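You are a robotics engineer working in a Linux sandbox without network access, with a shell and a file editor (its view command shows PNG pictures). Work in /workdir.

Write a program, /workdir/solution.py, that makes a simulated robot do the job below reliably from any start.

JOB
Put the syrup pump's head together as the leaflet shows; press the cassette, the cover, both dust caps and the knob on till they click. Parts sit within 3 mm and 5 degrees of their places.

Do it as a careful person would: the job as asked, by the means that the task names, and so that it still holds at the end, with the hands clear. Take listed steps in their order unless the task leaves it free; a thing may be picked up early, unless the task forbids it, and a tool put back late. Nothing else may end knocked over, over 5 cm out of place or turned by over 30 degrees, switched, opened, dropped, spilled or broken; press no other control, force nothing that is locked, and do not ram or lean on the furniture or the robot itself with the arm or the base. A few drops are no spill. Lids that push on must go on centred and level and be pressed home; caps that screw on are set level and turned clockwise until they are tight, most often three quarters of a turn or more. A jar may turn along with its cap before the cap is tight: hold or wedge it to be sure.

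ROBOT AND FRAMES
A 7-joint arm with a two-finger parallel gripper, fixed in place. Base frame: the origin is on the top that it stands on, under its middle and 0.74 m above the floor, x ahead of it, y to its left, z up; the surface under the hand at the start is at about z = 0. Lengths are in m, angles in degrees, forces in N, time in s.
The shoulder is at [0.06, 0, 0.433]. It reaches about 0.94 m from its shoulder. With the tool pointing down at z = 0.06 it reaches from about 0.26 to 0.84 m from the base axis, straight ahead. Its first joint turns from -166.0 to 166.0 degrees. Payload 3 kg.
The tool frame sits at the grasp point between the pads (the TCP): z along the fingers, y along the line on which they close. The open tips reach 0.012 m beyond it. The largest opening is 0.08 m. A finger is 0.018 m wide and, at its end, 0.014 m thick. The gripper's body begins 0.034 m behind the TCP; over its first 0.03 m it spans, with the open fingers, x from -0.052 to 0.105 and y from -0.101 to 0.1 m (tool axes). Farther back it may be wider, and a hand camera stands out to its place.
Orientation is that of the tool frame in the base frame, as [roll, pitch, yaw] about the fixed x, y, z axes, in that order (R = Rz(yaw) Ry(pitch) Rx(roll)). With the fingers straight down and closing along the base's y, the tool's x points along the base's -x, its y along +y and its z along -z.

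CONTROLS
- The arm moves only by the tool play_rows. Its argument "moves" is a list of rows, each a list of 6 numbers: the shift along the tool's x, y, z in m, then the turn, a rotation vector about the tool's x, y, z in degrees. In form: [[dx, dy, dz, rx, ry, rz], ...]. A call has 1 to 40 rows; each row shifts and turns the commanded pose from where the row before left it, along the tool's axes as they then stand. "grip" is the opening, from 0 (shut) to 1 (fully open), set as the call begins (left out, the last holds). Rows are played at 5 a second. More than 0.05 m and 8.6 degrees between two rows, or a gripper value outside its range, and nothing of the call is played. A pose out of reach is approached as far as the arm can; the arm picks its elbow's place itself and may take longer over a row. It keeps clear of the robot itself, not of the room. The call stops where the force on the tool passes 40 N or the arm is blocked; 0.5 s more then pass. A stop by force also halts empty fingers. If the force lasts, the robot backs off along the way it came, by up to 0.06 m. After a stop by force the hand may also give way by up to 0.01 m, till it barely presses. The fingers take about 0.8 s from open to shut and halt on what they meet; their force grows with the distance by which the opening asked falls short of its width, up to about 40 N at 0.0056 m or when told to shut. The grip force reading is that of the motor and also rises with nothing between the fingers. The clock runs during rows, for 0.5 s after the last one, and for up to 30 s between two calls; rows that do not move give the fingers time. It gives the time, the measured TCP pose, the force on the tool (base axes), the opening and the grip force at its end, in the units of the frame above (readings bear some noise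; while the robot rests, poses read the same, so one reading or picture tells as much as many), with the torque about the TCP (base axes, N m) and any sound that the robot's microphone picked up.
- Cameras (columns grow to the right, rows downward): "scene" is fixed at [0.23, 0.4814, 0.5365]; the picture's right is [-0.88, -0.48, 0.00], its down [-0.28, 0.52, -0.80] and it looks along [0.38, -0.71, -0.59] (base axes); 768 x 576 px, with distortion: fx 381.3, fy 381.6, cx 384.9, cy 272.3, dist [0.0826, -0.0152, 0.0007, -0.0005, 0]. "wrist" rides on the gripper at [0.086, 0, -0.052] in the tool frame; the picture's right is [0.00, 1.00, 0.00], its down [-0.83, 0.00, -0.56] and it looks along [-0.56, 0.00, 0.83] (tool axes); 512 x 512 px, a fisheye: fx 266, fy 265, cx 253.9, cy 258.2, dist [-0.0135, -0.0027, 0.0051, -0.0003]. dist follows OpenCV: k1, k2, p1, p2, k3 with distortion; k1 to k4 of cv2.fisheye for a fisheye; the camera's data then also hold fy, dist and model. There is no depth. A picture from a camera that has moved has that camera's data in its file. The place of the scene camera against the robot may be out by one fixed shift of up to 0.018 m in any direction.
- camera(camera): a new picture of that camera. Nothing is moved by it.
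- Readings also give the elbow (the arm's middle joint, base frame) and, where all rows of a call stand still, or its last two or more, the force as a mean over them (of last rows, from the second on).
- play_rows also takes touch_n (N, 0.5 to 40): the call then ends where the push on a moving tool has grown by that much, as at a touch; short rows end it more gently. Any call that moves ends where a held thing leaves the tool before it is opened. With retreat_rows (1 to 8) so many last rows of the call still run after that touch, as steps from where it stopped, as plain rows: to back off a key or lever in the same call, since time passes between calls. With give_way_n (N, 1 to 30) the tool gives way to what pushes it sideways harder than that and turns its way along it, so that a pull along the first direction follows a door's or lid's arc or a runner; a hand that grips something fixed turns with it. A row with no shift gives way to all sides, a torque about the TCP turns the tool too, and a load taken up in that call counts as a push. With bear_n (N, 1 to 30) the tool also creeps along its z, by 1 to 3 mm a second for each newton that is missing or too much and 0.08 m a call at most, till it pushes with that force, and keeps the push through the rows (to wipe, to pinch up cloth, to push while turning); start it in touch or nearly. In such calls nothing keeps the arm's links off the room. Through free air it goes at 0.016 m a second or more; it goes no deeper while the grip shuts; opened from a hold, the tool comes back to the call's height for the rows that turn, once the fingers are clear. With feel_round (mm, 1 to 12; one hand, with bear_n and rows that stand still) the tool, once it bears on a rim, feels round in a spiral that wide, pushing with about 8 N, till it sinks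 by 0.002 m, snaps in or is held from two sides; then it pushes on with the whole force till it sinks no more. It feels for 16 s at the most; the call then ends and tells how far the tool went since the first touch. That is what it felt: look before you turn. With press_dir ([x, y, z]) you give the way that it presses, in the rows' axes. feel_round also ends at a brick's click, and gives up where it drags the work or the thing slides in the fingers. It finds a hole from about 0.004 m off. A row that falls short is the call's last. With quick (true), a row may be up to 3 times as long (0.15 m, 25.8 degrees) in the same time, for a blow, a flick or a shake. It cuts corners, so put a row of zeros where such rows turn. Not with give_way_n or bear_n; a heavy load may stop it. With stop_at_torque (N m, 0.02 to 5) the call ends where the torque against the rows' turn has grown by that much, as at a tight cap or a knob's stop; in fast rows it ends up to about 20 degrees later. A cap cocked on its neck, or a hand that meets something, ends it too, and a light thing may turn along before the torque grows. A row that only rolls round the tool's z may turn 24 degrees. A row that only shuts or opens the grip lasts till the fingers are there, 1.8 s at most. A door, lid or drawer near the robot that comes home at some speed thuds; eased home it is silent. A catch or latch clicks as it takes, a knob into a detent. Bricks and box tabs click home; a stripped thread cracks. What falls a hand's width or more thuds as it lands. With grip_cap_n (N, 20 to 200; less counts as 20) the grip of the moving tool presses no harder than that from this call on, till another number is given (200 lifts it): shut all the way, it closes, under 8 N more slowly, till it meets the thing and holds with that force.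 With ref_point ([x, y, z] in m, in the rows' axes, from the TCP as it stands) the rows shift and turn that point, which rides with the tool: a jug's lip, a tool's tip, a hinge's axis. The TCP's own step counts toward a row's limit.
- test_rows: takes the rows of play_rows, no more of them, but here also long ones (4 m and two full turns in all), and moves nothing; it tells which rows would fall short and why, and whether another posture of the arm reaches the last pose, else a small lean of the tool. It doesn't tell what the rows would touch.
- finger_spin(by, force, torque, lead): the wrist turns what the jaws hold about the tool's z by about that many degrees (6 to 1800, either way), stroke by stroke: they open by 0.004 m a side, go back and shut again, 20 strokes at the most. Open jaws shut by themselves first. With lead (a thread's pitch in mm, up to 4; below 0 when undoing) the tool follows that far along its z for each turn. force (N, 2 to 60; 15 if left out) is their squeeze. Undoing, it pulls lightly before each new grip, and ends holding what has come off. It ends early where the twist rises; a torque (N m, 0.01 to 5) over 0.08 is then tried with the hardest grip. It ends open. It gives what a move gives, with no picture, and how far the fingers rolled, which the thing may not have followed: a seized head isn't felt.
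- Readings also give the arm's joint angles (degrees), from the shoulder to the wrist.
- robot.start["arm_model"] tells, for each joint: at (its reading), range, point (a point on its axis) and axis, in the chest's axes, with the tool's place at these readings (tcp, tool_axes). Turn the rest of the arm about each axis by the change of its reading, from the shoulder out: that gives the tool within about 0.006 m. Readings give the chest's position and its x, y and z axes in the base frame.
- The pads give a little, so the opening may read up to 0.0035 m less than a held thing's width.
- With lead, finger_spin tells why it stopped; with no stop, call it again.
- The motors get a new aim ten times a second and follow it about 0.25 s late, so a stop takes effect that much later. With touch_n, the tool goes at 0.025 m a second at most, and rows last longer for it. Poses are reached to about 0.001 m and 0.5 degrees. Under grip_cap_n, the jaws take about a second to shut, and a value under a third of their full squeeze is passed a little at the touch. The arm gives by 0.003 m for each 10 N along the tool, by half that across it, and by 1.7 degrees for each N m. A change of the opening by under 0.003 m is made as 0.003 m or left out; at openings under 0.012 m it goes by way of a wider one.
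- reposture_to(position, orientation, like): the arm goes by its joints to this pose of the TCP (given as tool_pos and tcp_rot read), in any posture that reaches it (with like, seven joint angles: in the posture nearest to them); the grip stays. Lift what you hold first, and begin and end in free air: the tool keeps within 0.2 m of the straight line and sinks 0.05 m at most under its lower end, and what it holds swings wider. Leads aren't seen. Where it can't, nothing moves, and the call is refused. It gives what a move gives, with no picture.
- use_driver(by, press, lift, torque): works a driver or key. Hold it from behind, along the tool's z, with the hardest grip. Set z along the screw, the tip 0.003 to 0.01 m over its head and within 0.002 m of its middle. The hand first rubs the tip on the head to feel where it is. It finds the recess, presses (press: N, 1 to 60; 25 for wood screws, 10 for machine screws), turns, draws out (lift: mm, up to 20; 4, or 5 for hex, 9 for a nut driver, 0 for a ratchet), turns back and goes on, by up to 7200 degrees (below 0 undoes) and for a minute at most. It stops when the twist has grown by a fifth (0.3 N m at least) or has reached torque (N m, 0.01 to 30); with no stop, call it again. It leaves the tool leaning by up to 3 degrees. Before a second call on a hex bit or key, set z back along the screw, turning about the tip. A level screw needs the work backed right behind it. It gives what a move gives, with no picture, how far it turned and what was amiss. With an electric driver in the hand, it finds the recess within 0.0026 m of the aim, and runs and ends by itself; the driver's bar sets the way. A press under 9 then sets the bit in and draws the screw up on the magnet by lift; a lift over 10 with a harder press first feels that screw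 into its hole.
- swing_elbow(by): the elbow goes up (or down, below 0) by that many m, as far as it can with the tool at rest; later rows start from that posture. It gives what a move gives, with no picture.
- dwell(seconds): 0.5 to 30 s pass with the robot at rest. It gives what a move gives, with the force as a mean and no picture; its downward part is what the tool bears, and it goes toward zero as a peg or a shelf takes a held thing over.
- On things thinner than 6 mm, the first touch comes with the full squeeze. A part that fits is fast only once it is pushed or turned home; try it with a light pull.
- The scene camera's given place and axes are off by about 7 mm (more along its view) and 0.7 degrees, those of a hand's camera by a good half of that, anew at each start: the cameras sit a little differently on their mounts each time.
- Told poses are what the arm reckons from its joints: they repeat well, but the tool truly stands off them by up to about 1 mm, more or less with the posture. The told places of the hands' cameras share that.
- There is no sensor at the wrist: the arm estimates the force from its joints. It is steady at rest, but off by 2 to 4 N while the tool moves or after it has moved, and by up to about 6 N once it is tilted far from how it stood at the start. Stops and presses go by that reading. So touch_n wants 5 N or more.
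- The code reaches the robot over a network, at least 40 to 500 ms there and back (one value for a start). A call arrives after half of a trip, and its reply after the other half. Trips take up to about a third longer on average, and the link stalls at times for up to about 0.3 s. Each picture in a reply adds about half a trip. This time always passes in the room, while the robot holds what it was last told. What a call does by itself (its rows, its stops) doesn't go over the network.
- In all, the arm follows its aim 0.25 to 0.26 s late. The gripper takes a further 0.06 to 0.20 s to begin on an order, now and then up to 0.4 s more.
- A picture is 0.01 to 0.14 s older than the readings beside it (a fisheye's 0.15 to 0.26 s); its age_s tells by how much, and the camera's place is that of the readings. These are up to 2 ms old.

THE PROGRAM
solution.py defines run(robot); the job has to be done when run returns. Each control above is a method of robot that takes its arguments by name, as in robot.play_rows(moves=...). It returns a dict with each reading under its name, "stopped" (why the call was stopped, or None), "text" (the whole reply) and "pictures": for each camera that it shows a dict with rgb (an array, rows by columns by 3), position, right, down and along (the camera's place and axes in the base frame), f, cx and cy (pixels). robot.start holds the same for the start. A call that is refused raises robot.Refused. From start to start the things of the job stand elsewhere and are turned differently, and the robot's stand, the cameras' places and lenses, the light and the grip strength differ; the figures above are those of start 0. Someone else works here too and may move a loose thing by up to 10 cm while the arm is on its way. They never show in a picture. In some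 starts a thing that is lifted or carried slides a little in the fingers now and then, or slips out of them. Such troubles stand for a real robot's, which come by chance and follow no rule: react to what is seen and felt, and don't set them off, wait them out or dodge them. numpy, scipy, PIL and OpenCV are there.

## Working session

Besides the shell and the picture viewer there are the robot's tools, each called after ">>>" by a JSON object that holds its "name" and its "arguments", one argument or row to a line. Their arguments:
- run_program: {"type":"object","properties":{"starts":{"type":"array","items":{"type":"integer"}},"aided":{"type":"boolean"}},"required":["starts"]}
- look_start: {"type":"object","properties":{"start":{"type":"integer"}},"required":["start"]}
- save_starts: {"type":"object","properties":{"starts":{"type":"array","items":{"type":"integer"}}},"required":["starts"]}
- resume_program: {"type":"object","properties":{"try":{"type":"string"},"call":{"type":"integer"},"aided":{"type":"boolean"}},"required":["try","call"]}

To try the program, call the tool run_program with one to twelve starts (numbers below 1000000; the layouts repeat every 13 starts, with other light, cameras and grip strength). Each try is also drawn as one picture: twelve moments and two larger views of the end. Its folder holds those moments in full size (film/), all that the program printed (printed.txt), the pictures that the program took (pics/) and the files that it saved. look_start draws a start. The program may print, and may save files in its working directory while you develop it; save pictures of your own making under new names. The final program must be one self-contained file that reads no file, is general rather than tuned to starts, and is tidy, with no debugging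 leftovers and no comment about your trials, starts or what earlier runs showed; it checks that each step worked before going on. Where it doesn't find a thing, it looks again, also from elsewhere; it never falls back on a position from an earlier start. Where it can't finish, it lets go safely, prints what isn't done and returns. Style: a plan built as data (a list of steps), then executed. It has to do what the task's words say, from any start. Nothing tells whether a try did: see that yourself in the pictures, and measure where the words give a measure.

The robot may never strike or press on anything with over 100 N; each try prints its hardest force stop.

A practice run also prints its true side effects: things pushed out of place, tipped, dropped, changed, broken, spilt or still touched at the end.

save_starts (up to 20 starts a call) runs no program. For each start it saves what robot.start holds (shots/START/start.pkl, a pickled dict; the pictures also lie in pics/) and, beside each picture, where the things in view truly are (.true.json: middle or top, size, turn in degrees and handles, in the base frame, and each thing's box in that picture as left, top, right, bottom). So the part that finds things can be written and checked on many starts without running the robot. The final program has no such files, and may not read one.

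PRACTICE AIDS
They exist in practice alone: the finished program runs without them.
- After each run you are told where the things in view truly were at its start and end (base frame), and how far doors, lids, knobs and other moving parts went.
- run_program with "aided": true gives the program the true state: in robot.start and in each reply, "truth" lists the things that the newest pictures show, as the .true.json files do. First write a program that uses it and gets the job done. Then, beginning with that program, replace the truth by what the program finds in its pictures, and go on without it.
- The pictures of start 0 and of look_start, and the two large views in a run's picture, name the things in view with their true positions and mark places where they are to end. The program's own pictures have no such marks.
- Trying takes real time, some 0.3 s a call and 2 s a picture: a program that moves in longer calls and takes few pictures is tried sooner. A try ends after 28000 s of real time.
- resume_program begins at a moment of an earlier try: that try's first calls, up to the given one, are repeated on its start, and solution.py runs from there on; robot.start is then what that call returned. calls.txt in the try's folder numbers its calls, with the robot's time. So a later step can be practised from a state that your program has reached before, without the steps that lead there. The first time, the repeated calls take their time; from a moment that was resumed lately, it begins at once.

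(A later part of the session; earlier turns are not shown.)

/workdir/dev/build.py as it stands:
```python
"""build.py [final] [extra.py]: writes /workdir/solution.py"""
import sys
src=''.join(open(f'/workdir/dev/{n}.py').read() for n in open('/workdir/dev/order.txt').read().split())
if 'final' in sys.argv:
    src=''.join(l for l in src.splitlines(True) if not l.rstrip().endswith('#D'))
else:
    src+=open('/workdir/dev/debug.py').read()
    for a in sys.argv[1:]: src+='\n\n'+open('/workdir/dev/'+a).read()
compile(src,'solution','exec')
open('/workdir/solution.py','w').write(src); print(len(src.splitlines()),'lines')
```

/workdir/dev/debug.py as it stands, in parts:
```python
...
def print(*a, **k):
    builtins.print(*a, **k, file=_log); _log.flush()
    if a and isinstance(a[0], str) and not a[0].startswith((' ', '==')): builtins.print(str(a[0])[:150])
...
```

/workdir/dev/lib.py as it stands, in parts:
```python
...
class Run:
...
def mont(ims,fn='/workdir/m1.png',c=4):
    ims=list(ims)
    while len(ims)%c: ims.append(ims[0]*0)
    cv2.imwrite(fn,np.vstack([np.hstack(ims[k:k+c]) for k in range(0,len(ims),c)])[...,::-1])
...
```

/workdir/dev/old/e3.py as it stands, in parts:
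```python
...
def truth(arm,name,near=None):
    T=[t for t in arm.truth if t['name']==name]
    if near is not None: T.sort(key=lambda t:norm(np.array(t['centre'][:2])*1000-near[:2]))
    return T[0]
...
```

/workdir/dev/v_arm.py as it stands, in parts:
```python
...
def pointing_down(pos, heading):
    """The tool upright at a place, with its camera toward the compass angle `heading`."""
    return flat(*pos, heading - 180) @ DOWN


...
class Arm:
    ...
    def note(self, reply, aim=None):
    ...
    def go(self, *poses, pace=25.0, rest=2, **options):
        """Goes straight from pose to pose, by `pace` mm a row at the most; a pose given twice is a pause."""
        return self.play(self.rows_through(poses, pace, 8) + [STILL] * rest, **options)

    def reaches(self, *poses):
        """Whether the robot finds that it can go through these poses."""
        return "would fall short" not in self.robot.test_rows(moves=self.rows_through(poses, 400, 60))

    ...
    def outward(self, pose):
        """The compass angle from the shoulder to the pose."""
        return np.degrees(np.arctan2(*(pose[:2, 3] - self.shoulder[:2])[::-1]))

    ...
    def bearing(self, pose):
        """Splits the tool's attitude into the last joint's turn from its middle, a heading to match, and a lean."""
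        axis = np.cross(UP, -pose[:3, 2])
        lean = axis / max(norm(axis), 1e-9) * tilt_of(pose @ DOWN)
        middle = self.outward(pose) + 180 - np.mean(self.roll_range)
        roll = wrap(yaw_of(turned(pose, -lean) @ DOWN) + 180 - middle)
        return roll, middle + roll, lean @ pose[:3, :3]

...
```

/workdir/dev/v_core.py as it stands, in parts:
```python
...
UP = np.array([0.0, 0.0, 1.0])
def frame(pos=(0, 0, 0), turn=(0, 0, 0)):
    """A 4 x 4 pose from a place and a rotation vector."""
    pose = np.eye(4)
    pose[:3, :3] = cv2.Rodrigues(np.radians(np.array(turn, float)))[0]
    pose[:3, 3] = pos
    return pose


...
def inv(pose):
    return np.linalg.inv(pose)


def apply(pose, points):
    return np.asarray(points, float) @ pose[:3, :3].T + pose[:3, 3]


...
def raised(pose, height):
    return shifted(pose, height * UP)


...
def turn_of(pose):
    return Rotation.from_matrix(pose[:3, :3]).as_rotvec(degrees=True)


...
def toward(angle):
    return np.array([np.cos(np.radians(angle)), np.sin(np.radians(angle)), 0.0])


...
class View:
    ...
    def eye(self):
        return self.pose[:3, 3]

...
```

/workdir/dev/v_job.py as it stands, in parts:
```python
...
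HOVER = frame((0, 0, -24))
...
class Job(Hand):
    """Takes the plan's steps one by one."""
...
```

```bash
cd /workdir/runs; f=018_start104/log.txt; n=$(grep -n "== fourth" $f | head -1 | cut -d: -f1); sed -n "$n,$((n+26))p" $f | cut -c1-200; for s in 110 112; do echo "=== $s"; f=018_start$s/log.txt; n=$(grep -n "left the tool" $f | head -1 | cut -d: -f1); sed -n "$((n-8)),$((n+22))p" $f | cut -c1-230; done
```

```text
== fourth roller onto its pin
   . t323.1 p[514.4 -45.2 123. ] e[0.9 0.1 0.2] r[-0.1 -0.3  0.1] F[-0.3  0.7  1.3] o19.8 J[11, 25, -12, 143, 22, 13, 69]
   view 52
   . t327.1 p[514.4 -45.2 123. ] e[0. 0. 0.] r[-0. -0.  0.] F[-0.3  0.6  1.4] o25.8 J[11, 25, -12, 143, 22, 13, 69]
  grasp (0.00 0.00 16.00 yaw 90.00 tilt 25.00) True
   . t330.4 p[514.6  34.6  47.8] e[-1.  -0.1  0.1] r[ 0.3  0.3 -0.1] F[-1.4  0.2  1.3] o25.8 J[55, 50, -35, 134, 19, 16, 100]
   view 53
  part (515.32 24.60 9.95 yaw 178.62 tilt 0.00) -> (515.37 24.60 9.63 yaw 178.62 tilt 0.00) [0.12 0.15] [0.82, 0.76, 0.78]
   . t333.8 p[515.7  25.5  25.4] e[ 0.3  0.9 -0.3] r[-0.1  0.  -0.1] F[-2.8 -0.7  1.9] o25.8 J[52, 54, -33, 132, 19, 13, 100]
   . t335.8 p[515.7  25.5  25.4] e[ 0.3  0.9 -0.3] r[-0.1  0.  -0.1] F[-2.7 -0.6  1.7] o14.7 J[52, 54, -33, 132, 19, 13, 100]
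   . t337.5 p[516.7  27.5  35.1] e[ 1.3  0.4 -0.1] r[-0.1  0.  -0.1] F[-1.3  0.5  0.1] o14.7 J[53, 52, -34, 133, 19, 14, 100]
   view 54 [pump roller in tool [1.2 0.3 6.2] tilt 0]
  held [ 0.   -0.63  0.37] [-0.    5.61 -0.  ] 0.47 0.83 SLID
fourth roller onto its pin: the hand has no room at the seat
   . t340.1 p[516.9  28.2  64.6] e[ 0.2  0.7 -0.5] r[-0.1  0.   0. ] F[0.3 0.2 0.4] o14.7 J[56, 48, -38, 135, 18, 17, 100]
== fourth roller onto its pin
fourth roller onto its pin: the hand has no room at the seat
   . t342.1 p[516.8  28.3  94.3] e[-0.1  0.1 -0.3] r[ 0.1 -0.  -0. ] F[0.2 0.5 0. ] o14.7 J[60, 44, -42, 137, 16, 19, 100]
== fourth roller onto its pin
fourth roller onto its pin: the hand has no room at the seat
   . t344.1 p[516.9  29.1 123.8] e[ 0.1  0.8 -0.5] r[-0.  0.  0.] F[-0.9 -0.1  0.2] o14.7 J[64, 40, -47, 139, 15, 22, 100]
== fourth roller onto its pin
fourth roller onto its pin: the hand has no room at the seat
   . t346.1 p[516.4  29.8 153.8] e[-0.5  0.7  0. ] r[-0.  0.  0.] F[-1.3  0.2  1.6] o14.7 J[69, 37, -53, 141, 12, 25, 100]
== fourth roller onto its pin
fourth roller onto its pin: the hand has no room at the seat
   . t348.1 p[515.9  30.9 183.3] e[-0.5  1.1 -0.5] r[-0.  0.  0.] F[-1.7  0.1  0.4] o14.7 J[74, 33, -59, 142, 9, 29, 101]
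=== 110
   . t283.4 p[ 530.2 -487.7   50.2] e[ 0.  -0.   0.3] r[-0.4  0.1  0.2] F[ 0.4 -0.4  0.1] o25.7 J[-32, 59, -15, 89, 23, 35, 31]
   view 50
  part (530.20 -487.70 9.93 yaw 134.88 tilt 0.00) -> (530.01 -487.76 9.53 yaw 134.88 tilt 0.00) [-0.21  0.03] [0.83, 0.85, 0.94]
   . t286.4 p[ 529.6 -488.1   24.9] e[-0.4 -0.3 -0.6] r[ 0.1 -0.   0.2] F[0.5 0.2 0.8] o25.7 J[-33, 62, -14, 86, 23, 34, 31]
   . t288.2 p[ 529.6 -488.1   24.9] e[-0.4 -0.3 -0.6] r[ 0.1 -0.   0.2] F[ 0.5 -0.1  1. ] o14.9 J[-33, 62, -14, 86, 23, 34, 31]
   . t289.8 p[ 530.  -487.8   34.7] e[-0.  -0.  -0.8] r[ 0.1 -0.   0.2] F[ 0.8  0.2 -0.2] o14.9 J[-33, 61, -14, 87, 23, 34, 31]
   view 51 [pump roller in tool [0.8 0.  5.7] tilt 0]
  held [ 0.   -0.56 -0.67] [ 0. -0.  0.] 0.86 0.86 kept
   . t291.7 p[ 491.4 -490.9   73.7] e[183.9  16.  -60. ] r[ 0.  -0.1 -0. ] F[ 0.6 -0.4 -1. ] o0.0 J[-34, 53, -15, 97, 23, 33, 27] stopped in row 4: the held thing left the tool; the commanded pose is now the measured one
fourth roller onto its pin: stopped in row 4: the held thing left the tool; the commanded pose is now the measured one
   . t293.5 p[ 491.5 -491.2   73.9] e[ 0.1 -0.3  0.2] r[-0.   0.  -0.1] F[ 0.8 -0.2 -0.7] o5.9 J[-34, 53, -16, 97, 23, 33, 27]
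   . t295.3 p[ 491.4 -491.6  103.9] e[-0.1 -0.4  0. ] r[ 0. -0.  0.] F[ 0.1  0.4 -0.7] o5.9 J[-33, 49, -17, 99, 22, 35, 28]
   view 52
   . t300.0 p[ 561.1 -491.5  150. ] e[-0.3  0.1  0. ] r[ 0.3  0.  -0. ] F[-0.1  0.1 -0.1] o5.9 J[-44, 48, -1, 88, 1, 43, -45]
   view 53
== fourth roller onto its pin
   . t305.7 p[ 433.  -558.3  160.8] e[-0.5 -0.1  0.8] r[-0.3 -0.   0.1] F[ 1.7 -0.4 -0.2] o5.9 J[-32, 47, -27, 97, 29, 43, 62]
   view 54
  loose [('knob', 367, -290, 10, 1.86), ('star plate', 491, -604, 19, 1.71), ('roller', 530, -487, 10, 1.71), ('red cap', 272, -194, 10, 1.71), ('cover', 208, -131, 10, 1.71), ('yellow cap', 311, -233, 10, 1.6)]
   . t313.8 p[ 529.9 -557.7   62.8] e[ 0.3 -0.4 -0.1] r[ 0.1 -0.2 -0.3] F[ 0.1  0.2 -0.8] o5.9 J[-38, 66, -15, 73, 21, 44, 30]
   view 55
   . t317.1 p[ 530.  -557.8   62.9] e[ 0.1 -0.1  0.1] r[ 0.  0. -0.] F[ 0.1  0.2 -0.6] o26.0 J[-38, 66, -15, 73, 21, 44, 30]
  grasp (0.00 0.00 16.00 yaw 135.00 tilt 0.00) True
   . t319.8 p[ 530.5 -486.5   50.1] e[0.2 0.4 0.1] r[-0.3  0.2 -0.2] F[ 0.6 -0.5 -0.9] o26.0 J[-32, 59, -15, 89, 22, 35, 32]
   view 56
  part (530.31 -486.92 9.96 yaw 134.88 tilt 0.00) -> (530.23 -487.00 9.36 yaw 134.88 tilt 0.00) [-0.1   0.06] [0.83, 0.83, 0.88]
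   . t322.9 p[ 529.5 -487.4   25.1] e[-0.7 -0.4 -0.3] r[0.2 0.1 0.3] F[0.2 0.2 1.1] o26.0 J[-34, 62, -14, 86, 22, 34, 31]
   . t324.6 p[ 529.6 -487.4   25.1] e[-0.6 -0.4 -0.3] r[0.2 0.1 0.3] F[0.1 0.2 1. ] o14.9 J[-34, 62, -14, 86, 22, 34, 31]
   . t326.2 p[ 529.8 -487.4   35. ] e[-0.4 -0.4 -0.4] r[0.2 0.1 0.3] F[ 0.  -0.2 -1. ] o14.9 J[-33, 61, -14, 87, 22, 35, 31]
   view 57 [pump roller in tool [0.4 0.2 5. ] tilt 0]
  held [ 0.   -0.28 -1.29] [ 0. -0.  0.] 0.89 0.89 kept
=== 112
   . t135.5 p[741.8  35.   50.4] e[ 0.3 -0.2  0.7] r[-0.1 -0.1 -0.2] F[ 0.4 -1.2  0.3] o25.5 J[1, 58, 2, 88, -4, 34, -38]
   view 23
  part (741.46 35.18 9.74 yaw 178.73 tilt 0.00) -> (741.43 35.26 9.71 yaw 178.73 tilt 0.00) [-0.08  0.12] [0.94, 0.92, 0.95]
   . t138.6 p[741.   34.9  25. ] e[-0.4 -0.4 -0.7] r[-0.1 -0.1  0.3] F[1.  0.4 0.8] o25.5 J[1, 62, 2, 86, -4, 33, -39]
   . t140.6 p[741.   35.3  25.1] e[-0.4  0.  -0.6] r[0.1 0.3 0.4] F[ 1.3 -0.6 -0.9] o15.1 J[1, 62, 3, 86, -4, 33, -39]
   . t142.3 p[741.3  35.1  35.2] e[-0.1 -0.2 -0.5] r[0.2 0.2 0.3] F[-1.5  0.  -0.4] o15.1 J[0, 60, 3, 86, -4, 34, -39]
   view 24 [pump roller in tool [-1.1  0.1  6.2] tilt 0]
  held [ 0.    0.13 -0.38] [ 0. -0. -0.] 1.0 1.0 kept
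   . t145.8 p[549.2 -31.5 133.8] e[ 7.7  1.3 -0.1] r[0.2 0.1 0. ] F[ 1.3 -0.1  0.1] o0.0 J[-6, 25, 2, 137, -2, 17, -46] stopped in row 12: the held thing left the tool; the commanded pose is now the measured one
first roller onto its pin: stopped in row 12: the held thing left the tool; the commanded pose is now the measured one
   . t147.6 p[549.2 -31.6 133.5] e[ 0.  -0.1 -0.3] r[-0.1  0.1  0.1] F[ 1.  -1.  -0.4] o6.0 J[-6, 25, 2, 137, -2, 17, -46]
   . t149.5 p[549.6 -31.5 163.9] e[0.4 0.1 0.4] r[ 0.1 -0.1 -0. ] F[ 0.1  0.  -1.2] o6.0 J[-7, 21, 3, 138, -2, 21, -46]
   view 25
   . t152.9 p[619.7 -31.6 150.3] e[ 0.1 -0.1  0.3] r[ 0.1 -0.2  0.1] F[ 0.5 -0.5  0.8] o6.0 J[3, 30, -5, 124, 6, 26, -8]
   view 26
== first roller onto its pin
   . t156.2 p[701.4  35.3  62.9] e[-0.4 -0.6  0. ] r[ 0.   0.1 -0.3] F[ 0.8 -0.2 -0.4] o6.0 J[7, 51, -4, 100, 7, 29, 0]
   view 27
   . t160.1 p[701.4  35.3  63. ] e[0.  0.  0.1] r[-0. -0. -0.] F[ 0.7 -0.2 -0.5] o26.0 J[7, 51, -4, 100, 7, 29, 0]
  grasp (0.00 0.00 16.00 yaw -180.00 tilt 0.00) True
   . t162.8 p[631.9  37.7  49.5] e[ 0.3 -0.1 -0.4] r[-0.   0.   0.2] F[ 0.1 -0.4 -0.3] o26.0 J[8, 46, -3, 115, 7, 19, 0]
   view 28
  part (631.59 37.84 9.86 yaw 178.73 tilt 0.00) -> (631.63 37.81 9.49 yaw 178.73 tilt 0.00) [-0.02 -0.07] [0.94, 0.9, 0.93]
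   . t166.0 p[631.1  37.5  25.9] e[-0.5 -0.3  0.4] r[-0.   0.   0.2] F[ 0.4 -0.1  0.8] o26.0 J[8, 49, -3, 114, 7, 17, 0]
   . t167.8 p[631.1  37.5  25.9] e[-0.5 -0.3  0.4] r[-0.   0.   0.2] F[ 0.7 -0.1  0.8] o15.1 J[8, 49, -3, 114, 7, 17, 0]
   . t169.4 p[631.1  37.5  35.7] e[-0.5 -0.3  0.2] r[-0.   0.   0.2] F[ 0.7 -0.5 -1.1] o15.1 J[8, 48, -3, 114, 7, 18, 0]
   view 29 [pump roller in tool [-55.9   0.6  16.7] tilt 0]
  held [ 0.   -0.11 -0.23] [ 0. -0.  0.] 0.91 0.91 kept
   . t173.3 p[541.6 -32.5 134.4] e[-0.   0.4  0.5] r[-0.3  0.1 -0.1] F[ 1.1 -0.5 -0.4] o15.1 J[-9, 25, 4, 139, -7, 17, -42]
   view 30 [pump roller in tool [-0.7  0.1  6.4] tilt 0]
  base (491.17 -81.45 73.94 yaw 178.73 tilt 0.00) -> (491.11 -81.76 74.13 yaw 178.60 tilt 0.00) 0.84
```

```bash
cd /workdir/dev; cat > t.py <<'E'
from lib import *
for r,vs in (('018_start110',(51,52,53,54)),('018_start112',(24,25,26,27,31,36,44,52))):
    R=Run('/workdir/runs/'+r)
    for i in vs:
        print(r,i,[({k:v for k,v in t.items() if k in('centre','tilt','turn')}) for t in R[i].truth if 'roller' in t['name']])
print(R[25].truth[0])
R=Run('/workdir/runs/018_start112'); R2=Run('/workdir/runs/018_start104')
mont([R[25].rgb,R[26].rgb,R2[53].rgb,R2[54].rgb],c=2)
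E
python3 t.py
```

```text
018_start110 51 [{'centre': [0.288, -0.438, 0.088], 'tilt': 0}, {'centre': [0.53, -0.487, 0.029], 'tilt': 0}, {'centre': [0.328, -0.437, 0.088], 'tilt': 0}, {'centre': [0.308, -0.457, 0.088], 'tilt': 0}]
018_start110 52 [{'centre': [0.288, -0.438, 0.088], 'tilt': 0}, {'centre': [0.531, -0.487, 0.019], 'tilt': 0}, {'centre': [0.328, -0.437, 0.088], 'tilt': 0}, {'centre': [0.308, -0.457, 0.088], 'tilt': 0}]
018_start110 53 [{'centre': [0.288, -0.438, 0.088], 'tilt': 0}, {'centre': [0.531, -0.487, 0.019], 'tilt': 0}, {'centre': [0.328, -0.437, 0.088], 'tilt': 0}, {'centre': [0.308, -0.457, 0.088], 'tilt': 0}]
018_start110 54 [{'centre': [0.288, -0.438, 0.088], 'tilt': 0}, {'centre': [0.531, -0.487, 0.019], 'tilt': 0}, {'centre': [0.328, -0.437, 0.088], 'tilt': 0}, {'centre': [0.308, -0.457, 0.088], 'tilt': 0}]
018_start112 24 [{'centre': [0.742, 0.036, 0.029], 'tilt': 0}, {'centre': [0.687, 0.037, 0.019], 'tilt': 0}, {'centre': [0.632, 0.038, 0.019], 'tilt': 0}, {'centre': [0.577, 0.039, 0.019], 'tilt': 0}]
018_start112 25 [{'centre': [0.589, -0.018, 0.019], 'tilt': 0}, {'centre': [0.687, 0.037, 0.019], 'tilt': 0}, {'centre': [0.632, 0.038, 0.019], 'tilt': 0}, {'centre': [0.577, 0.039, 0.019], 'tilt': 0}]
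018_start112 26 [{'centre': [0.589, -0.018, 0.019], 'tilt': 0}, {'centre': [0.687, 0.037, 0.019], 'tilt': 0}, {'centre': [0.632, 0.038, 0.019], 'tilt': 0}, {'centre': [0.577, 0.039, 0.019], 'tilt': 0}]
018_start112 27 [{'centre': [0.589, -0.018, 0.019], 'tilt': 0}, {'centre': [0.687, 0.037, 0.019], 'tilt': 0}, {'centre': [0.632, 0.038, 0.019], 'tilt': 0}, {'centre': [0.577, 0.039, 0.019], 'tilt': 0}]
018_start112 31 [{'centre': [0.589, -0.018, 0.019], 'tilt': 0}, {'centre': [0.687, 0.037, 0.019], 'tilt': 0}, {'centre': [0.476, -0.096, 0.127], 'tilt': 0}, {'centre': [0.577, 0.039, 0.019], 'tilt': 0}]
018_start112 36 [{'centre': [0.589, -0.018, 0.019], 'tilt': 0}, {'centre': [0.687, 0.037, 0.019], 'tilt': 0}, {'centre': [0.477, -0.095, 0.088], 'tilt': 0}, {'centre': [0.577, 0.039, 0.019], 'tilt': 0}]
018_start112 44 [{'centre': [0.589, -0.018, 0.019], 'tilt': 0}, {'centre': [0.506, -0.096, 0.088], 'tilt': 0}, {'centre': [0.478, -0.096, 0.088], 'tilt': 0}, {'centre': [0.577, 0.039, 0.019], 'tilt': 0}]
018_start112 52 [{'centre': [0.505, -0.067, 0.088], 'tilt': 0}, {'centre': [0.506, -0.095, 0.088], 'tilt': 0}, {'centre': [0.478, -0.096, 0.088], 'tilt': 0}, {'centre': [0.577, 0.039, 0.019], 'tilt': 0}]
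{'name': 'pump drive', 'centre': [0.469, -0.069, 0.063], 'size': [0.2, 0.14, 0.106], 'yaw': 179.0, 'tilt': 0, 'foot_top_z': [0.01, 0.116]}
```

View /workdir/m1.png

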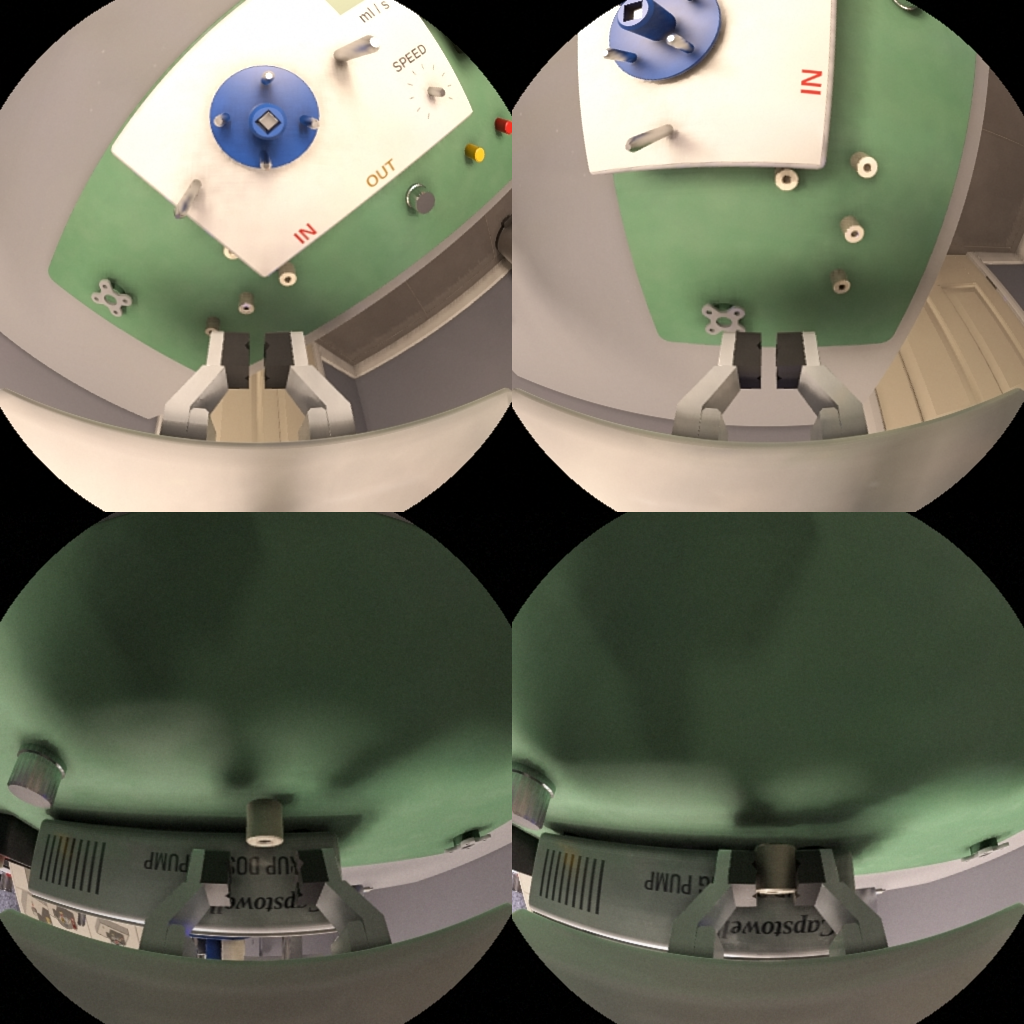

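```bash
cd /workdir/dev; cp -r . /tmp/c6a 2>/dev/null; mkdir -p old/c6a; cp v_*.py debug.py lib.py old/c6a/; cat > x_rep.py <<'E'
class Chain:
    def __init__(self, start):
        m = start["arm_model"]; chest = 1000 * np.array(start["chest position"])
        self.at, self.range = np.array(m["at"]), np.array(m["range"])
        self.points, self.axes = 1000 * np.array(m["point"]) + chest, np.array(m["axis"])
        self.tool = frame(1000 * np.array(m["tcp"]) + chest); self.tool[:3, :3] = np.array(m["tool_axes"]).T
    def fk(self, q):
        move, pts, axs = np.eye(4), [], []
        for p, a, d in zip(self.points, self.axes, q - self.at):
            pts.append(apply(move, p)); axs.append(move[:3, :3] @ a)
            move = move @ frame(p, a * d) @ frame(-p)
        tool = move @ self.tool
        return tool, np.vstack([np.radians(np.cross(axs, tool[:3, 3] - np.array(pts))).T, np.array(axs).T])
    def ik(self, pose, q):
        q = np.array(q, float); w = np.array([0, 0, .02, 0, .02, 0, 0]) + 1e-4
        ref = q.copy()
        for _ in range(40):
            tool, J = self.fk(q)
            e = np.r_[pose[:3, 3] - tool[:3, 3], turn_of(pose @ inv(tool))]
            step = np.linalg.lstsq(np.vstack([J, np.diag(w)]), np.r_[e, w * (ref - q)], rcond=None)[0]
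            q = q + step * min(1, 15 / max(np.abs(step).max(), 1e-9))
            if np.abs(step).max() < 0.05: break
        return q

def run(robot):
    job = Job(robot); arm = job.arm; ch = Chain(robot.start)
    def rep(pos, heading, lean=0):
        pose = pointing_down(pos, heading) @ frame(turn=(0, lean, 0))
        like = ch.ik(pose, [arm.outward(pose), 20, 0, 140, 0, 20, -45 - arm.bearing(pose)[0]])
        a = Rotation.from_matrix(pose[:3, :3]).as_euler("xyz", degrees=True)
        q0, t0 = arm.joints, arm.reply['clock']
        try:
            r = robot.reposture_to(position=(pose[:3, 3] / 1000).tolist(), orientation=a.tolist(), like=like.tolist())
        except robot.Refused as e:
            builtins.print('refused', pos, heading, lean, like.round(), str(e)[:200]); return
        arm.note(r, pose)
        builtins.print(pos, heading, lean, 'like', like.round(), 'off', (arm.joints - like).round(1), 'dq', np.abs(arm.joints - q0).max().round(), 'dt', round(r['clock'] - t0, 1), 'err', (arm.pose - pose)[:3, 3].round(1), turn_of(arm.pose @ inv(pose)).round(1), 'fk', (ch.fk(arm.joints)[0] - arm.pose)[:3, 3].round(1), arm.stopped)
    arm.reply = robot.start
    rep((480, -60, 250), 180); rep((480, -50, 250), 180); rep((480, 0, 250), 180); rep((480, 0, 200), 180); rep((480, 100, 200), 180)
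    rep((700, 100, 200), 180); rep((700, 100, 200), 90); rep((700, 100, 200), 0); rep((400, 100, 200), 270); rep((400, 100, 120), 90)
    rep((300, 100, 100), 90); rep((260, 100, 70), 90); rep((260, 100, 70), 90, 20); rep((230, 100, 70), 30, -20); rep((200, 80, 70), 30, -25)
    rep((190, 60, 70), 25, -30); rep((190, 60, 70), 25, -20); rep((190, 60, 70), 25, -10); rep((480, -60, 200), 90)
E
python3 build.py x_rep.py
```

```text
1475 lines
```

>>> {"name": "run_program", "arguments": {
  "starts": [112],
  "aided": true
}}

```text
start 112: the program ran to its end; ended at 48 s after 19 calls; force stops 0; side effects: none; picture: runs/019_start112/film.png
truly, at the start (base frame, m): pump drive middle [0.469, -0.069, 0.063], turned 179.0 degrees; pump rotor middle [0.644, -0.072, 0.027], turned 179.0 degrees; pump roller middle [0.742, 0.035, 0.019], turned 89.0 degrees; pump roller middle [0.687, 0.037, 0.019], turned 89.0 degrees; pump roller middle [0.632, 0.038, 0.019], turned 89.0 degrees; pump roller middle [0.577, 0.039, 0.019], turned 89.0 degrees; star plate middle [0.739, -0.075, 0.021], turned 179.0 degrees; tube cassette middle [0.264, -0.066, 0.035], turned 179.0 degrees; clear pump cover middle [0.207, 0.072, 0.023], turned 89.0 degrees; red dust cap middle [0.297, 0.07, 0.019], turned 89.0 degrees; yellow dust cap middle [0.352, 0.069, 0.019], turned 89.0 degrees; speed knob middle [0.432, 0.067, 0.019], turned 89.0 degrees; green parts board middle [0.471, -0.009, 0.01], turned 179.0 degrees
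truly, at the end (base frame, m): pump drive middle [0.5, -0.104, 0.063], turned -174.0 degrees; pump rotor middle [0.644, -0.073, 0.027], turned 179.0 degrees; pump roller middle [0.742, 0.035, 0.019], turned 89.0 degrees; pump roller middle [0.687, 0.037, 0.019], turned 89.0 degrees; pump roller middle [0.632, 0.038, 0.019], turned 89.0 degrees; pump roller middle [0.577, 0.039, 0.019], turned 89.0 degrees; star plate middle [0.739, -0.075, 0.021], turned 179.0 degrees; tube cassette middle [0.264, -0.066, 0.035], turned 179.0 degrees; clear pump cover middle [0.207, 0.072, 0.023], turned 89.0 degrees; red dust cap middle [0.297, 0.07, 0.019], turned 89.0 degrees; yellow dust cap middle [0.352, 0.069, 0.019], turned 89.0 degrees; speed knob middle [0.432, 0.067, 0.019], turned 89.0 degrees; green parts board middle [0.471, -0.009, 0.01], turned 179.0 degrees; dosing pump leaflet middle [0.135, -0.298, 0.133], turned -175.0 degrees
 9.  35.   0. 105.   0.  40.   9.] off [ 0.6  0.2 -0.6 -0.1  0.6  0.2 -0.4] dq 46.0 dt 2.1 err [ 0.3  0.2 -0.3] [-0.   0.1 -0. ] fk [-0.6  0.5 -1. ] None
(700, 100, 200) 90 0 like [  9.  35.   0. 105.   0.  40.  99.] off [ 0.6 -0.  -0.8 -0.1  1.   0.  -0.6] dq 90.0 dt 3.0 err [ 0.5 -0.4  0.7] [ 0.2 -0.  -0.1] fk [ 0.7 -0.5  0.4] None
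(700, 100, 200) 0 0 like [   9.   35.    0.  105.    0.   40. -171.] off [ 0.3  0.1 -0.3 -0.   0.2  0.1 -0.1] dq 270.0 dt 7.1 err [ 0.   0.4 -0.2] [ 0. -0. -0.] fk [-0.2 -0.1 -0.5] None
(400, 100, 200) 270 0 like [ 16.  -1.   0. 164.  -0.  17. -74.] off [ 0.8 -0.  -0.8 -0.  -0.1 -0.1 -0. ] dq 98.0 dt 3.2 err [0.3 0.2 0.4] [-0.  -0.2  0. ] fk [0.5 0.2 0.2] None
(400, 100, 120) 90 0 like [ 16.  18.  -0. 161.  -0.   1. 106.] off [ 1.6 -0.  -0.5 -0.   4.2 -0.1 -3.1] dq 177.0 dt 5.0 err [0.1 0.1 0.3] [ 0.  -0.1 -0. ] fk [ 0.3  0.1 -0. ] None
(300, 100, 100) 90 0 like [ 23.  21.  -0. 174.   0. -15. 113.] off [-3.4  0.3  5.7  0.   8.4 -0.6 -6.1] dq 16.0 dt 1.2 err [-0.9 -0.4 -0.4] [-0.1 -0.3 -0.1] fk [0.6 0.4 0.3] None
(260, 100, 70) 90 0 like [ 27.  32.  -0. 175.   0. -27. 117.] off [-20.4   3.5  24.7  -1.6  29.4  -2.8 -26. ] dq 21.0 dt 1.3 err [-0.4 -0.1  0.1] [-0.1 -0.2 -0.1] fk [ 0.   0.7 -0.1] None
(260, 100, 70) 90 20 like [-20.  43.  17. 175. -14. -35.  95.] off [  66.3  -17.   -33.3  -12.1  141.5   65.  -101.2] dq 98.0 dt 3.2 err [ 0.2 -0.1  0.4] [ 0.1 -0.1 -0. ] fk [-0.1  0.3 -0.1] None
(230, 100, 70) 30 -20 like [  30.   24.    0.  171.   -0.    5. -180.] off [-1.2  0.1 -0.5 -0.1 -5.7  0.2  4.3] dq 169.0 dt 4.9 err [-0.1  0.3 -0.6] [-0.2 -0.  -0.1] fk [-0.5 -0.3  0.1] None
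(200, 80, 70) 30 -25 like [  30.   25.   -0.  173.    0.    7. -180.] off [-1.8  0.2 -0.5 -0.  -6.7 -0.2  4.6] dq 2.0 dt 0.8 err [-0.6 -0.7 -0.4] [-0.1 -0.  -0.1] fk [ 0.1  0.1 -0.2] None
(190, 60, 70) 25 -30 like [  25.   25.   -0.  173.   -0.   12. -180.] off [-2.6  0.1  0.3  0.2 -5.8 -0.6  3.9] dq 6.0 dt 1.0 err [-0.6 -0.6 -0.3] [ 0.1 -0.3 -0.1] fk [0.5 0.  0.1] None
refused (190, 60, 70) 25 -20 [  25.   27.   -0.  178.    0.   -5. -180.] it found no way there; nothing moved
(190, 60, 70) 25 -10 like [  25.   33.   -0.  181.    0.  -25. -180.] off [ -47.8   -1.7   16.8  -14.7 -120.6   40.8   90. ] dq 115.0 dt 3.7 err [-0.1  0.2  0.4] [ 0.1 -0.   0.1] fk [ 0.  -0.4  0. ] None
(480, -60, 200) 90 0 like [ -8.   7.   0. 152.   0.  21.  82.] off [-4.  -0.1  3.7  0.  -1.5 -0.1  1.2] dq 173.0 dt 4.9 err [0.  0.2 0.2] [-0.1 -0.1 -0.1] fk [ 0.3 -0.3  0.3] None
```

```bash
cd /workdir/dev; python3 - <<'E'
s=open('x_rep.py').read()
i=s.index("    rep((480, -60, 250), 180)")
s=s[:i]+'''    def dip(r, z, heading, lean, out=70):
        pose = pointing_down(arm.shoulder * (1, 1, 0) + r * toward(out) + z * UP, out + heading) @ frame(turn=(0, lean, 0))
        rep(tuple((pointing_down(arm.shoulder * (1, 1, 0) + 380 * toward(out) + 200 * UP, 0))[:3, 3].round()), out + heading)
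        hover = pose @ HOVER
        like = ch.ik(hover, [arm.outward(hover), 20, 0, 140, 0, 20, -45 - arm.bearing(hover)[0]])
        low = ch.ik(pose, like)
        print('dip', r, heading, lean, like.round(), low.round())
        if like[3] > 174 or like[5] < -33: return
        rep(tuple(hover[:3, 3].round(1)), out + heading, lean)
        print(' reaches', arm.reaches(pose, hover))
        arm.go(hover); arm.go(hover, pose, pace=3, touch_n=8); arm.go(raised(pose, 4), raised(pose, 4) @ frame((0, 0, -6)), pace=4); arm.go(raised(arm.aim, 20))
    rep((450, 100, 300), 180)
    dip(130, 36, 0, -25); dip(130, 36, -20, -25); dip(150, 36, 0, -20); dip(150, 36, 180, 25); dip(160, 36, 180, 30); dip(160, 36, 200, 30); dip(220, 26, 180, 0); dip(220, 26, 180, 10); dip(220, 26, 180, 20); dip(240, 26, 270, 0); dip(195, 45, 180, 15)
'''
s=s.replace("builtins.print(pos","print(' ',pos").replace("builtins.print('ref","print(' ref")
open('x_rep.py','w').write(s)
E
python3 build.py x_rep.py
```

```text
1484 lines
```

>>> {"name": "run_program", "arguments": {
  "starts": [112],
  "aided": true
}}

```text
start 112: the program ran to its end; ended at 103 s after 60 calls; force stops 0; side effects: none; picture: runs/020_start112/film.png
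truly, at the start (base frame, m): pump drive middle [0.469, -0.069, 0.063], turned 179.0 degrees; pump rotor middle [0.644, -0.072, 0.027], turned 179.0 degrees; pump roller middle [0.742, 0.035, 0.019], turned 89.0 degrees; pump roller middle [0.687, 0.037, 0.019], turned 89.0 degrees; pump roller middle [0.632, 0.038, 0.019], turned 89.0 degrees; pump roller middle [0.577, 0.039, 0.019], turned 89.0 degrees; star plate middle [0.739, -0.075, 0.021], turned 179.0 degrees; tube cassette middle [0.264, -0.066, 0.035], turned 179.0 degrees; clear pump cover middle [0.207, 0.072, 0.023], turned 89.0 degrees; red dust cap middle [0.297, 0.07, 0.019], turned 89.0 degrees; yellow dust cap middle [0.352, 0.069, 0.019], turned 89.0 degrees; speed knob middle [0.432, 0.067, 0.019], turned 89.0 degrees; green parts board middle [0.471, -0.009, 0.01], turned 179.0 degrees
truly, at the end (base frame, m): pump drive middle [0.469, -0.069, 0.063], turned 179.0 degrees; pump rotor middle [0.644, -0.072, 0.027], turned 179.0 degrees; pump roller middle [0.742, 0.035, 0.019], turned 89.0 degrees; pump roller middle [0.687, 0.037, 0.019], turned 89.0 degrees; pump roller middle [0.632, 0.038, 0.019], turned 89.0 degrees; pump roller middle [0.577, 0.039, 0.019], turned 89.0 degrees; star plate middle [0.739, -0.075, 0.021], turned 179.0 degrees; tube cassette middle [0.264, -0.066, 0.035], turned 179.0 degrees; clear pump cover middle [0.207, 0.072, 0.023], turned 89.0 degrees; red dust cap middle [0.297, 0.07, 0.019], turned 89.0 degrees; yellow dust cap middle [0.352, 0.069, 0.019], turned 89.0 degrees; speed knob middle [0.432, 0.067, 0.019], turned 89.0 degrees; green parts board middle [0.471, -0.009, 0.01], turned 179.0 degrees
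dip
dip
dip
dip
dip
dip
dip
dip
dip
dip
dip
```

```bash
cd /workdir/runs; grep -v 'np.float64(200' 020_start112/log.txt | sed 's/np.float64//g; s/ F\[[^]]*\] o[0-9.]*//' | grep -v ' 200\. *\] e\| 199\.[0-9]\] e\| 200\.[0-9]\] e' | cut -c1-190
```

```text
   . t0.0 p[418.5 245.4 359. ] e[0. 0. 0.] r[0. 0. 0.] J[33, -14, 2, 146, 1, 48, 34]
   . t1.5 p[450.   99.4 299.6] e[ 0.  -0.6 -0.4] r[ 0.1  0.  -0. ] J[14, -12, 0, 154, 0, 38, 14]
  (450, 100, 300) 180 0 like [ 14. -12.  -0. 154.   0.  38.  14.] off [-0.5  0.1  0.5  0.   0.3 -0.1 -0.3] dq 20.0 dt 1.5 err [ 0.  -0.6 -0.4] [ 0.1  0.  -0. ] fk [-0.1  0.6 -0.1] None
dip 130 0 -25 [  70.   30.   -0.  174.    0.    1. -180.] [  70.   37.   -0.  173.    0.   -5. -180.]
dip 130 -20 -25 [  52.   30.    7.  175.   -2.   -0. -170.] [  53.   38.    6.  173.   -1.   -6. -170.]
dip 150 0 -20 [  70.   29.   -0.  175.    0.   -4. -180.] [  70.   37.   -0.  173.    0.  -10. -180.]
dip 150 180 25 [ 70.  28.   0. 172.  -0.   5.   0.] [ 70.  35.   0. 170.  -0.  -1.   0.]
 refused ((114.9), (150.5), (57.8)) 250 25 [ 70.  28.   0. 172.  -0.   5.   0.] it found no way there; nothing moved
 reaches False
   . t17.1 p[138.6 215.1 102.4] e[23.7 64.6 44.6] r[ 7.6 -2.8 -0.2] J[59, 15, 6, 170, -15, 12, 10] out of reach, approached as far as the arm can: row 8 (row 8: the arm would meet the robot'
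   . t25.6 p[138.5 215.1 102.3] e[27.1 74.1 66.3] r[ 7.6 -2.8 -0.2] J[59, 15, 6, 170, -15, 12, 10]
   . t26.4 p[138.5 215.2 102.3] e[26.2 71.9 56.9] r[ 7.6 -2.8 -0.2] J[59, 15, 6, 170, -15, 12, 10] out of reach, approached as far as the arm can: row 1 (row 1: the arm would meet the robot'
   . t27.6 p[138.1 215.  122.1] e[-0.4 -0.2 -0.2] r[ 0. -0. -0.] J[55, 10, 11, 172, -10, 16, 7]
dip 160 180 30 [ 70.  28.   0. 167.   0.  15.   0.] [ 70.  34.   0. 166.   0.   9.   0.]
 refused ((118.9), (161.6), (56.8)) 250 30 [ 70.  28.   0. 167.   0.  14.   0.] it found no way there; nothing moved
 reaches False
   . t31.5 p[138.4 215.7  97.1] e[19.5 54.1 40.3] r[ 8.  -3.1  0.2] J[68, 17, 1, 168, -2, 17, 2] out of reach, approached as far as the arm can: row 9 (row 9: the arm would meet the robot's 
   . t39.1 p[138.5 215.8  96.4] e[23.7 65.4 60.4] r[ 8.  -3.1  0.2] J[68, 17, 1, 167, -2, 17, 2]
   . t40.0 p[138.5 215.8  96.4] e[22.7 62.6 51.2] r[ 8.  -3.1  0.2] J[68, 17, 1, 167, -2, 17, 2] out of reach, approached as far as the arm can: row 1 (row 1: the arm would meet the robot's 
   . t41.6 p[138.3 215.4 116.6] e[-0.2 -0.4  0.2] r[-0.1  0.3  0.1] J[52, 12, 14, 169, -12, 22, 8]
dip 160 200 30 [ 90.  29. -10. 168.  -1.  13.  -9.] [ 88.  35.  -8. 167.  -1.   8.  -9.]
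 refused ((114.8), (162.4), (56.8)) 270 30 [ 90.  29. -10. 168.  -1.  13.  -9.] it found no way there; nothing moved
 reaches False
   . t45.7 p[141.1 230.4 106.4] e[26.3 68.  49.6] r[10.2 -0.  -0.1] J[73, 15, -3, 167, -19, 18, -1] out of reach, approached as far as the arm can: row 8 (row 8: the arm would meet the robot
   . t49.5 p[141.2 230.1 106.5] e[26.4 79.7 70.5] r[10.2 -0.  -0.1] J[73, 15, -3, 167, -19, 18, -1] out of reach, approached as far as the arm can: row 16 (row 16: the arm would meet the rob
   . t50.3 p[141.2 230.1 106.5] e[26.4 76.7 61.3] r[10.2 -0.  -0.1] J[73, 15, -3, 167, -19, 18, -1] out of reach, approached as far as the arm can: row 1 (row 1: the arm would meet the robot
   . t51.6 p[140.8 229.  126.5] e[-0.4 -1.1  0. ] r[ 0.1 -0.   0.1] J[72, 9, -2, 169, -17, 22, -2]
dip 220 180 0 [ 70.  39.  -0. 173.   0. -31.   0.] [ 70.  46.  -0. 169.   0. -35.   0.]
 refused ((135.3), (206.7), (50.0)) 250 0 [ 70.  39.  -0. 173.   0. -32.   0.] it found no way there; nothing moved
 reaches False
   . t55.3 p[142.9 227.6  70.2] e[ 7.6 20.9 20.2] r[ 0.1 -0.   0.2] J[72, 31, -2, 173, -3, -24, 2] out of reach, approached as far as the arm can: row 8 (row 8: the arm would meet the robot'
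   . t58.3 p[142.8 226.6  70.5] e[ 7.5 19.9 44.5] r[-0.   0.   0.2] J[71, 31, -2, 173, -3, -24, 2] out of reach, approached as far as the arm can: row 12 (row 12: the arm would meet the robo
   . t59.1 p[142.8 226.6  70.5] e[ 7.5 19.9 34.5] r[-0.   0.   0.2] J[71, 31, -2, 173, -3, -24, 2] out of reach, approached as far as the arm can: row 1 (row 1: the arm would meet the robot'
   . t60.6 p[142.2 226.6  90.2] e[-0.6  0.  -0.3] r[ 0.1 -0.   0.1] J[90, 28, -27, 173, -35, -22, 28]
dip 220 180 10 [ 70.  32.   0. 169.  -0. -12.   0.] [ 70.  39.   0. 167.  -0. -16.   0.]
 refused ((136.8), (210.6), (49.6)) 250 10 [ 70.  32.  -0. 169.   0. -12.   0.] it found no way there; nothing moved
 reaches False
   . t65.0 p[142.5 226.7  66.1] e[ 5.7 16.1 16.5] r[ 1.  -0.6 -0.1] J[70, 27, 0, 170, -1, -8, 1] out of reach, approached as far as the arm can: row 9 (row 9: the arm would meet the robot's 
   . t65.8 p[142.6 226.8  66.2] e[ 7.3 20.1 40.2] r[ 1.  -0.6 -0.1] J[70, 27, 0, 169, -1, -8, 1] out of reach, approached as far as the arm can: row 1 (row 1: the arm would meet the robot's 
   . t66.7 p[142.6 226.7  66.2] e[ 6.9 19.  30.3] r[ 1.  -0.6 -0.1] J[70, 27, 0, 169, -1, -8, 1] out of reach, approached as far as the arm can: row 1 (row 1: the arm would meet the robot's 
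   . t67.9 p[142.6 226.1  85.7] e[ 0.  -0.6 -0.5] r[ 0. -0. -0.] J[70, 22, 0, 172, -1, -4, 1]
dip 220 180 20 [ 70.  30.   0. 164.   0.   6.   0.] [ 70.  36.   0. 163.   0.   1.   0.]
 refused ((138.2), (214.4), (48.6)) 250 20 [ 70.  30.  -0. 164.  -0.   6.  -0.] it found no way there; nothing moved
 reaches False
   . t72.0 p[141.4 223.3  57.9] e[3.2 8.9 9.3] r[ 1.2 -0.5 -0.2] J[69, 28, 0, 164, -3, 7, 3] out of reach, approached as far as the arm can: row 9 (row 9: the arm would meet the robot's body
   . t74.0 p[141.4 223.2  58. ] e[ 6.1 16.5 32. ] r[ 1.2 -0.5 -0.2] J[69, 28, 0, 164, -3, 7, 3] out of reach, approached as far as the arm can: row 7 (row 7: the arm would meet the robot's b
   . t74.8 p[141.4 223.2  58. ] e[ 5.4 14.5 22.4] r[ 1.2 -0.5 -0.2] J[69, 28, 0, 164, -3, 7, 3] out of reach, approached as far as the arm can: row 1 (row 1: the arm would meet the robot's b
   . t76.1 p[141.3 223.1  77.8] e[-0.1 -0.1 -0.2] r[-0. -0. -0.] J[68, 22, 0, 166, -3, 10, 3]
dip 240 270 0 [ 70.  37.  -0. 170.   0. -27. -90.] [ 70.  44.  -0. 167.   0. -31. -90.]
 refused ((142.2), (225.5), (50.0)) 340 0 [ 70.  37.  -0. 170.   0. -27. -90.] it found no way there; nothing moved
 reaches False
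   . t81.3 p[158.7 270.2 100.9] e[16.5 44.7 50.9] r[ 0.2  0.2 -0. ] J[70, 20, -1, 170, -4, -10, -88] out of reach, approached as far as the arm can: row 7 (row 7: the arm would meet the robo
   . t87.4 p[158.9 270.7  97.2] e[16.7 45.2 71.2] r[ 0.1  0.1 -0. ] J[70, 22, -1, 170, -4, -11, -88] out of reach, approached as far as the arm can: row 27 (row 27: the arm would meet the ro
   . t88.2 p[158.9 270.6  97.3] e[16.7 45.1 61.3] r[ 0.1  0.1 -0. ] J[70, 22, -1, 170, -4, -11, -88] out of reach, approached as far as the arm can: row 1 (row 1: the arm would meet the robo
   . t90.6 p[158.3 269.8 116.7] e[-0.6 -0.8 -0.6] r[ 0. -0. -0.] J[71, 18, -16, 165, -63, -6, -41]
dip 195 180 15 [ 70.  26.   0. 172.  -0.  -3.   0.] [ 70.  33.   0. 170.  -0.  -9.   0.]
 refused ((128.9), (189.1), (68.2)) 250 15 [ 70.  26.   0. 172.  -0.  -3.   0.] it found no way there; nothing moved
 reaches False
   . t95.4 p[138.2 215.   87.8] e[ 9.3 25.9 19.6] r[ 2.1 -0.7 -0. ] J[69, 20, 0, 172, -4, 1, 3] out of reach, approached as far as the arm can: row 8 (row 8: the arm would meet the robot's b
   . t98.8 p[138.3 214.   87.9] e[11.5 30.8 42.9] r[ 2.1 -0.7 -0. ] J[69, 20, 0, 172, -4, 1, 3] out of reach, approached as far as the arm can: row 14 (row 14: the arm would meet the robot's
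   . t99.7 p[138.3 214.   87.9] e[11.  29.3 33.1] r[ 2.1 -0.7 -0. ] J[69, 20, 0, 172, -4, 1, 3] out of reach, approached as far as the arm can: row 1 (row 1: the arm would meet the robot's b
   . t102.8 p[137.8 214.3 107.8] e[-0.5  0.3 -0.1] r[0. 0. 0.] J[10, 22, 38, 167, -68, 20, 47]
```

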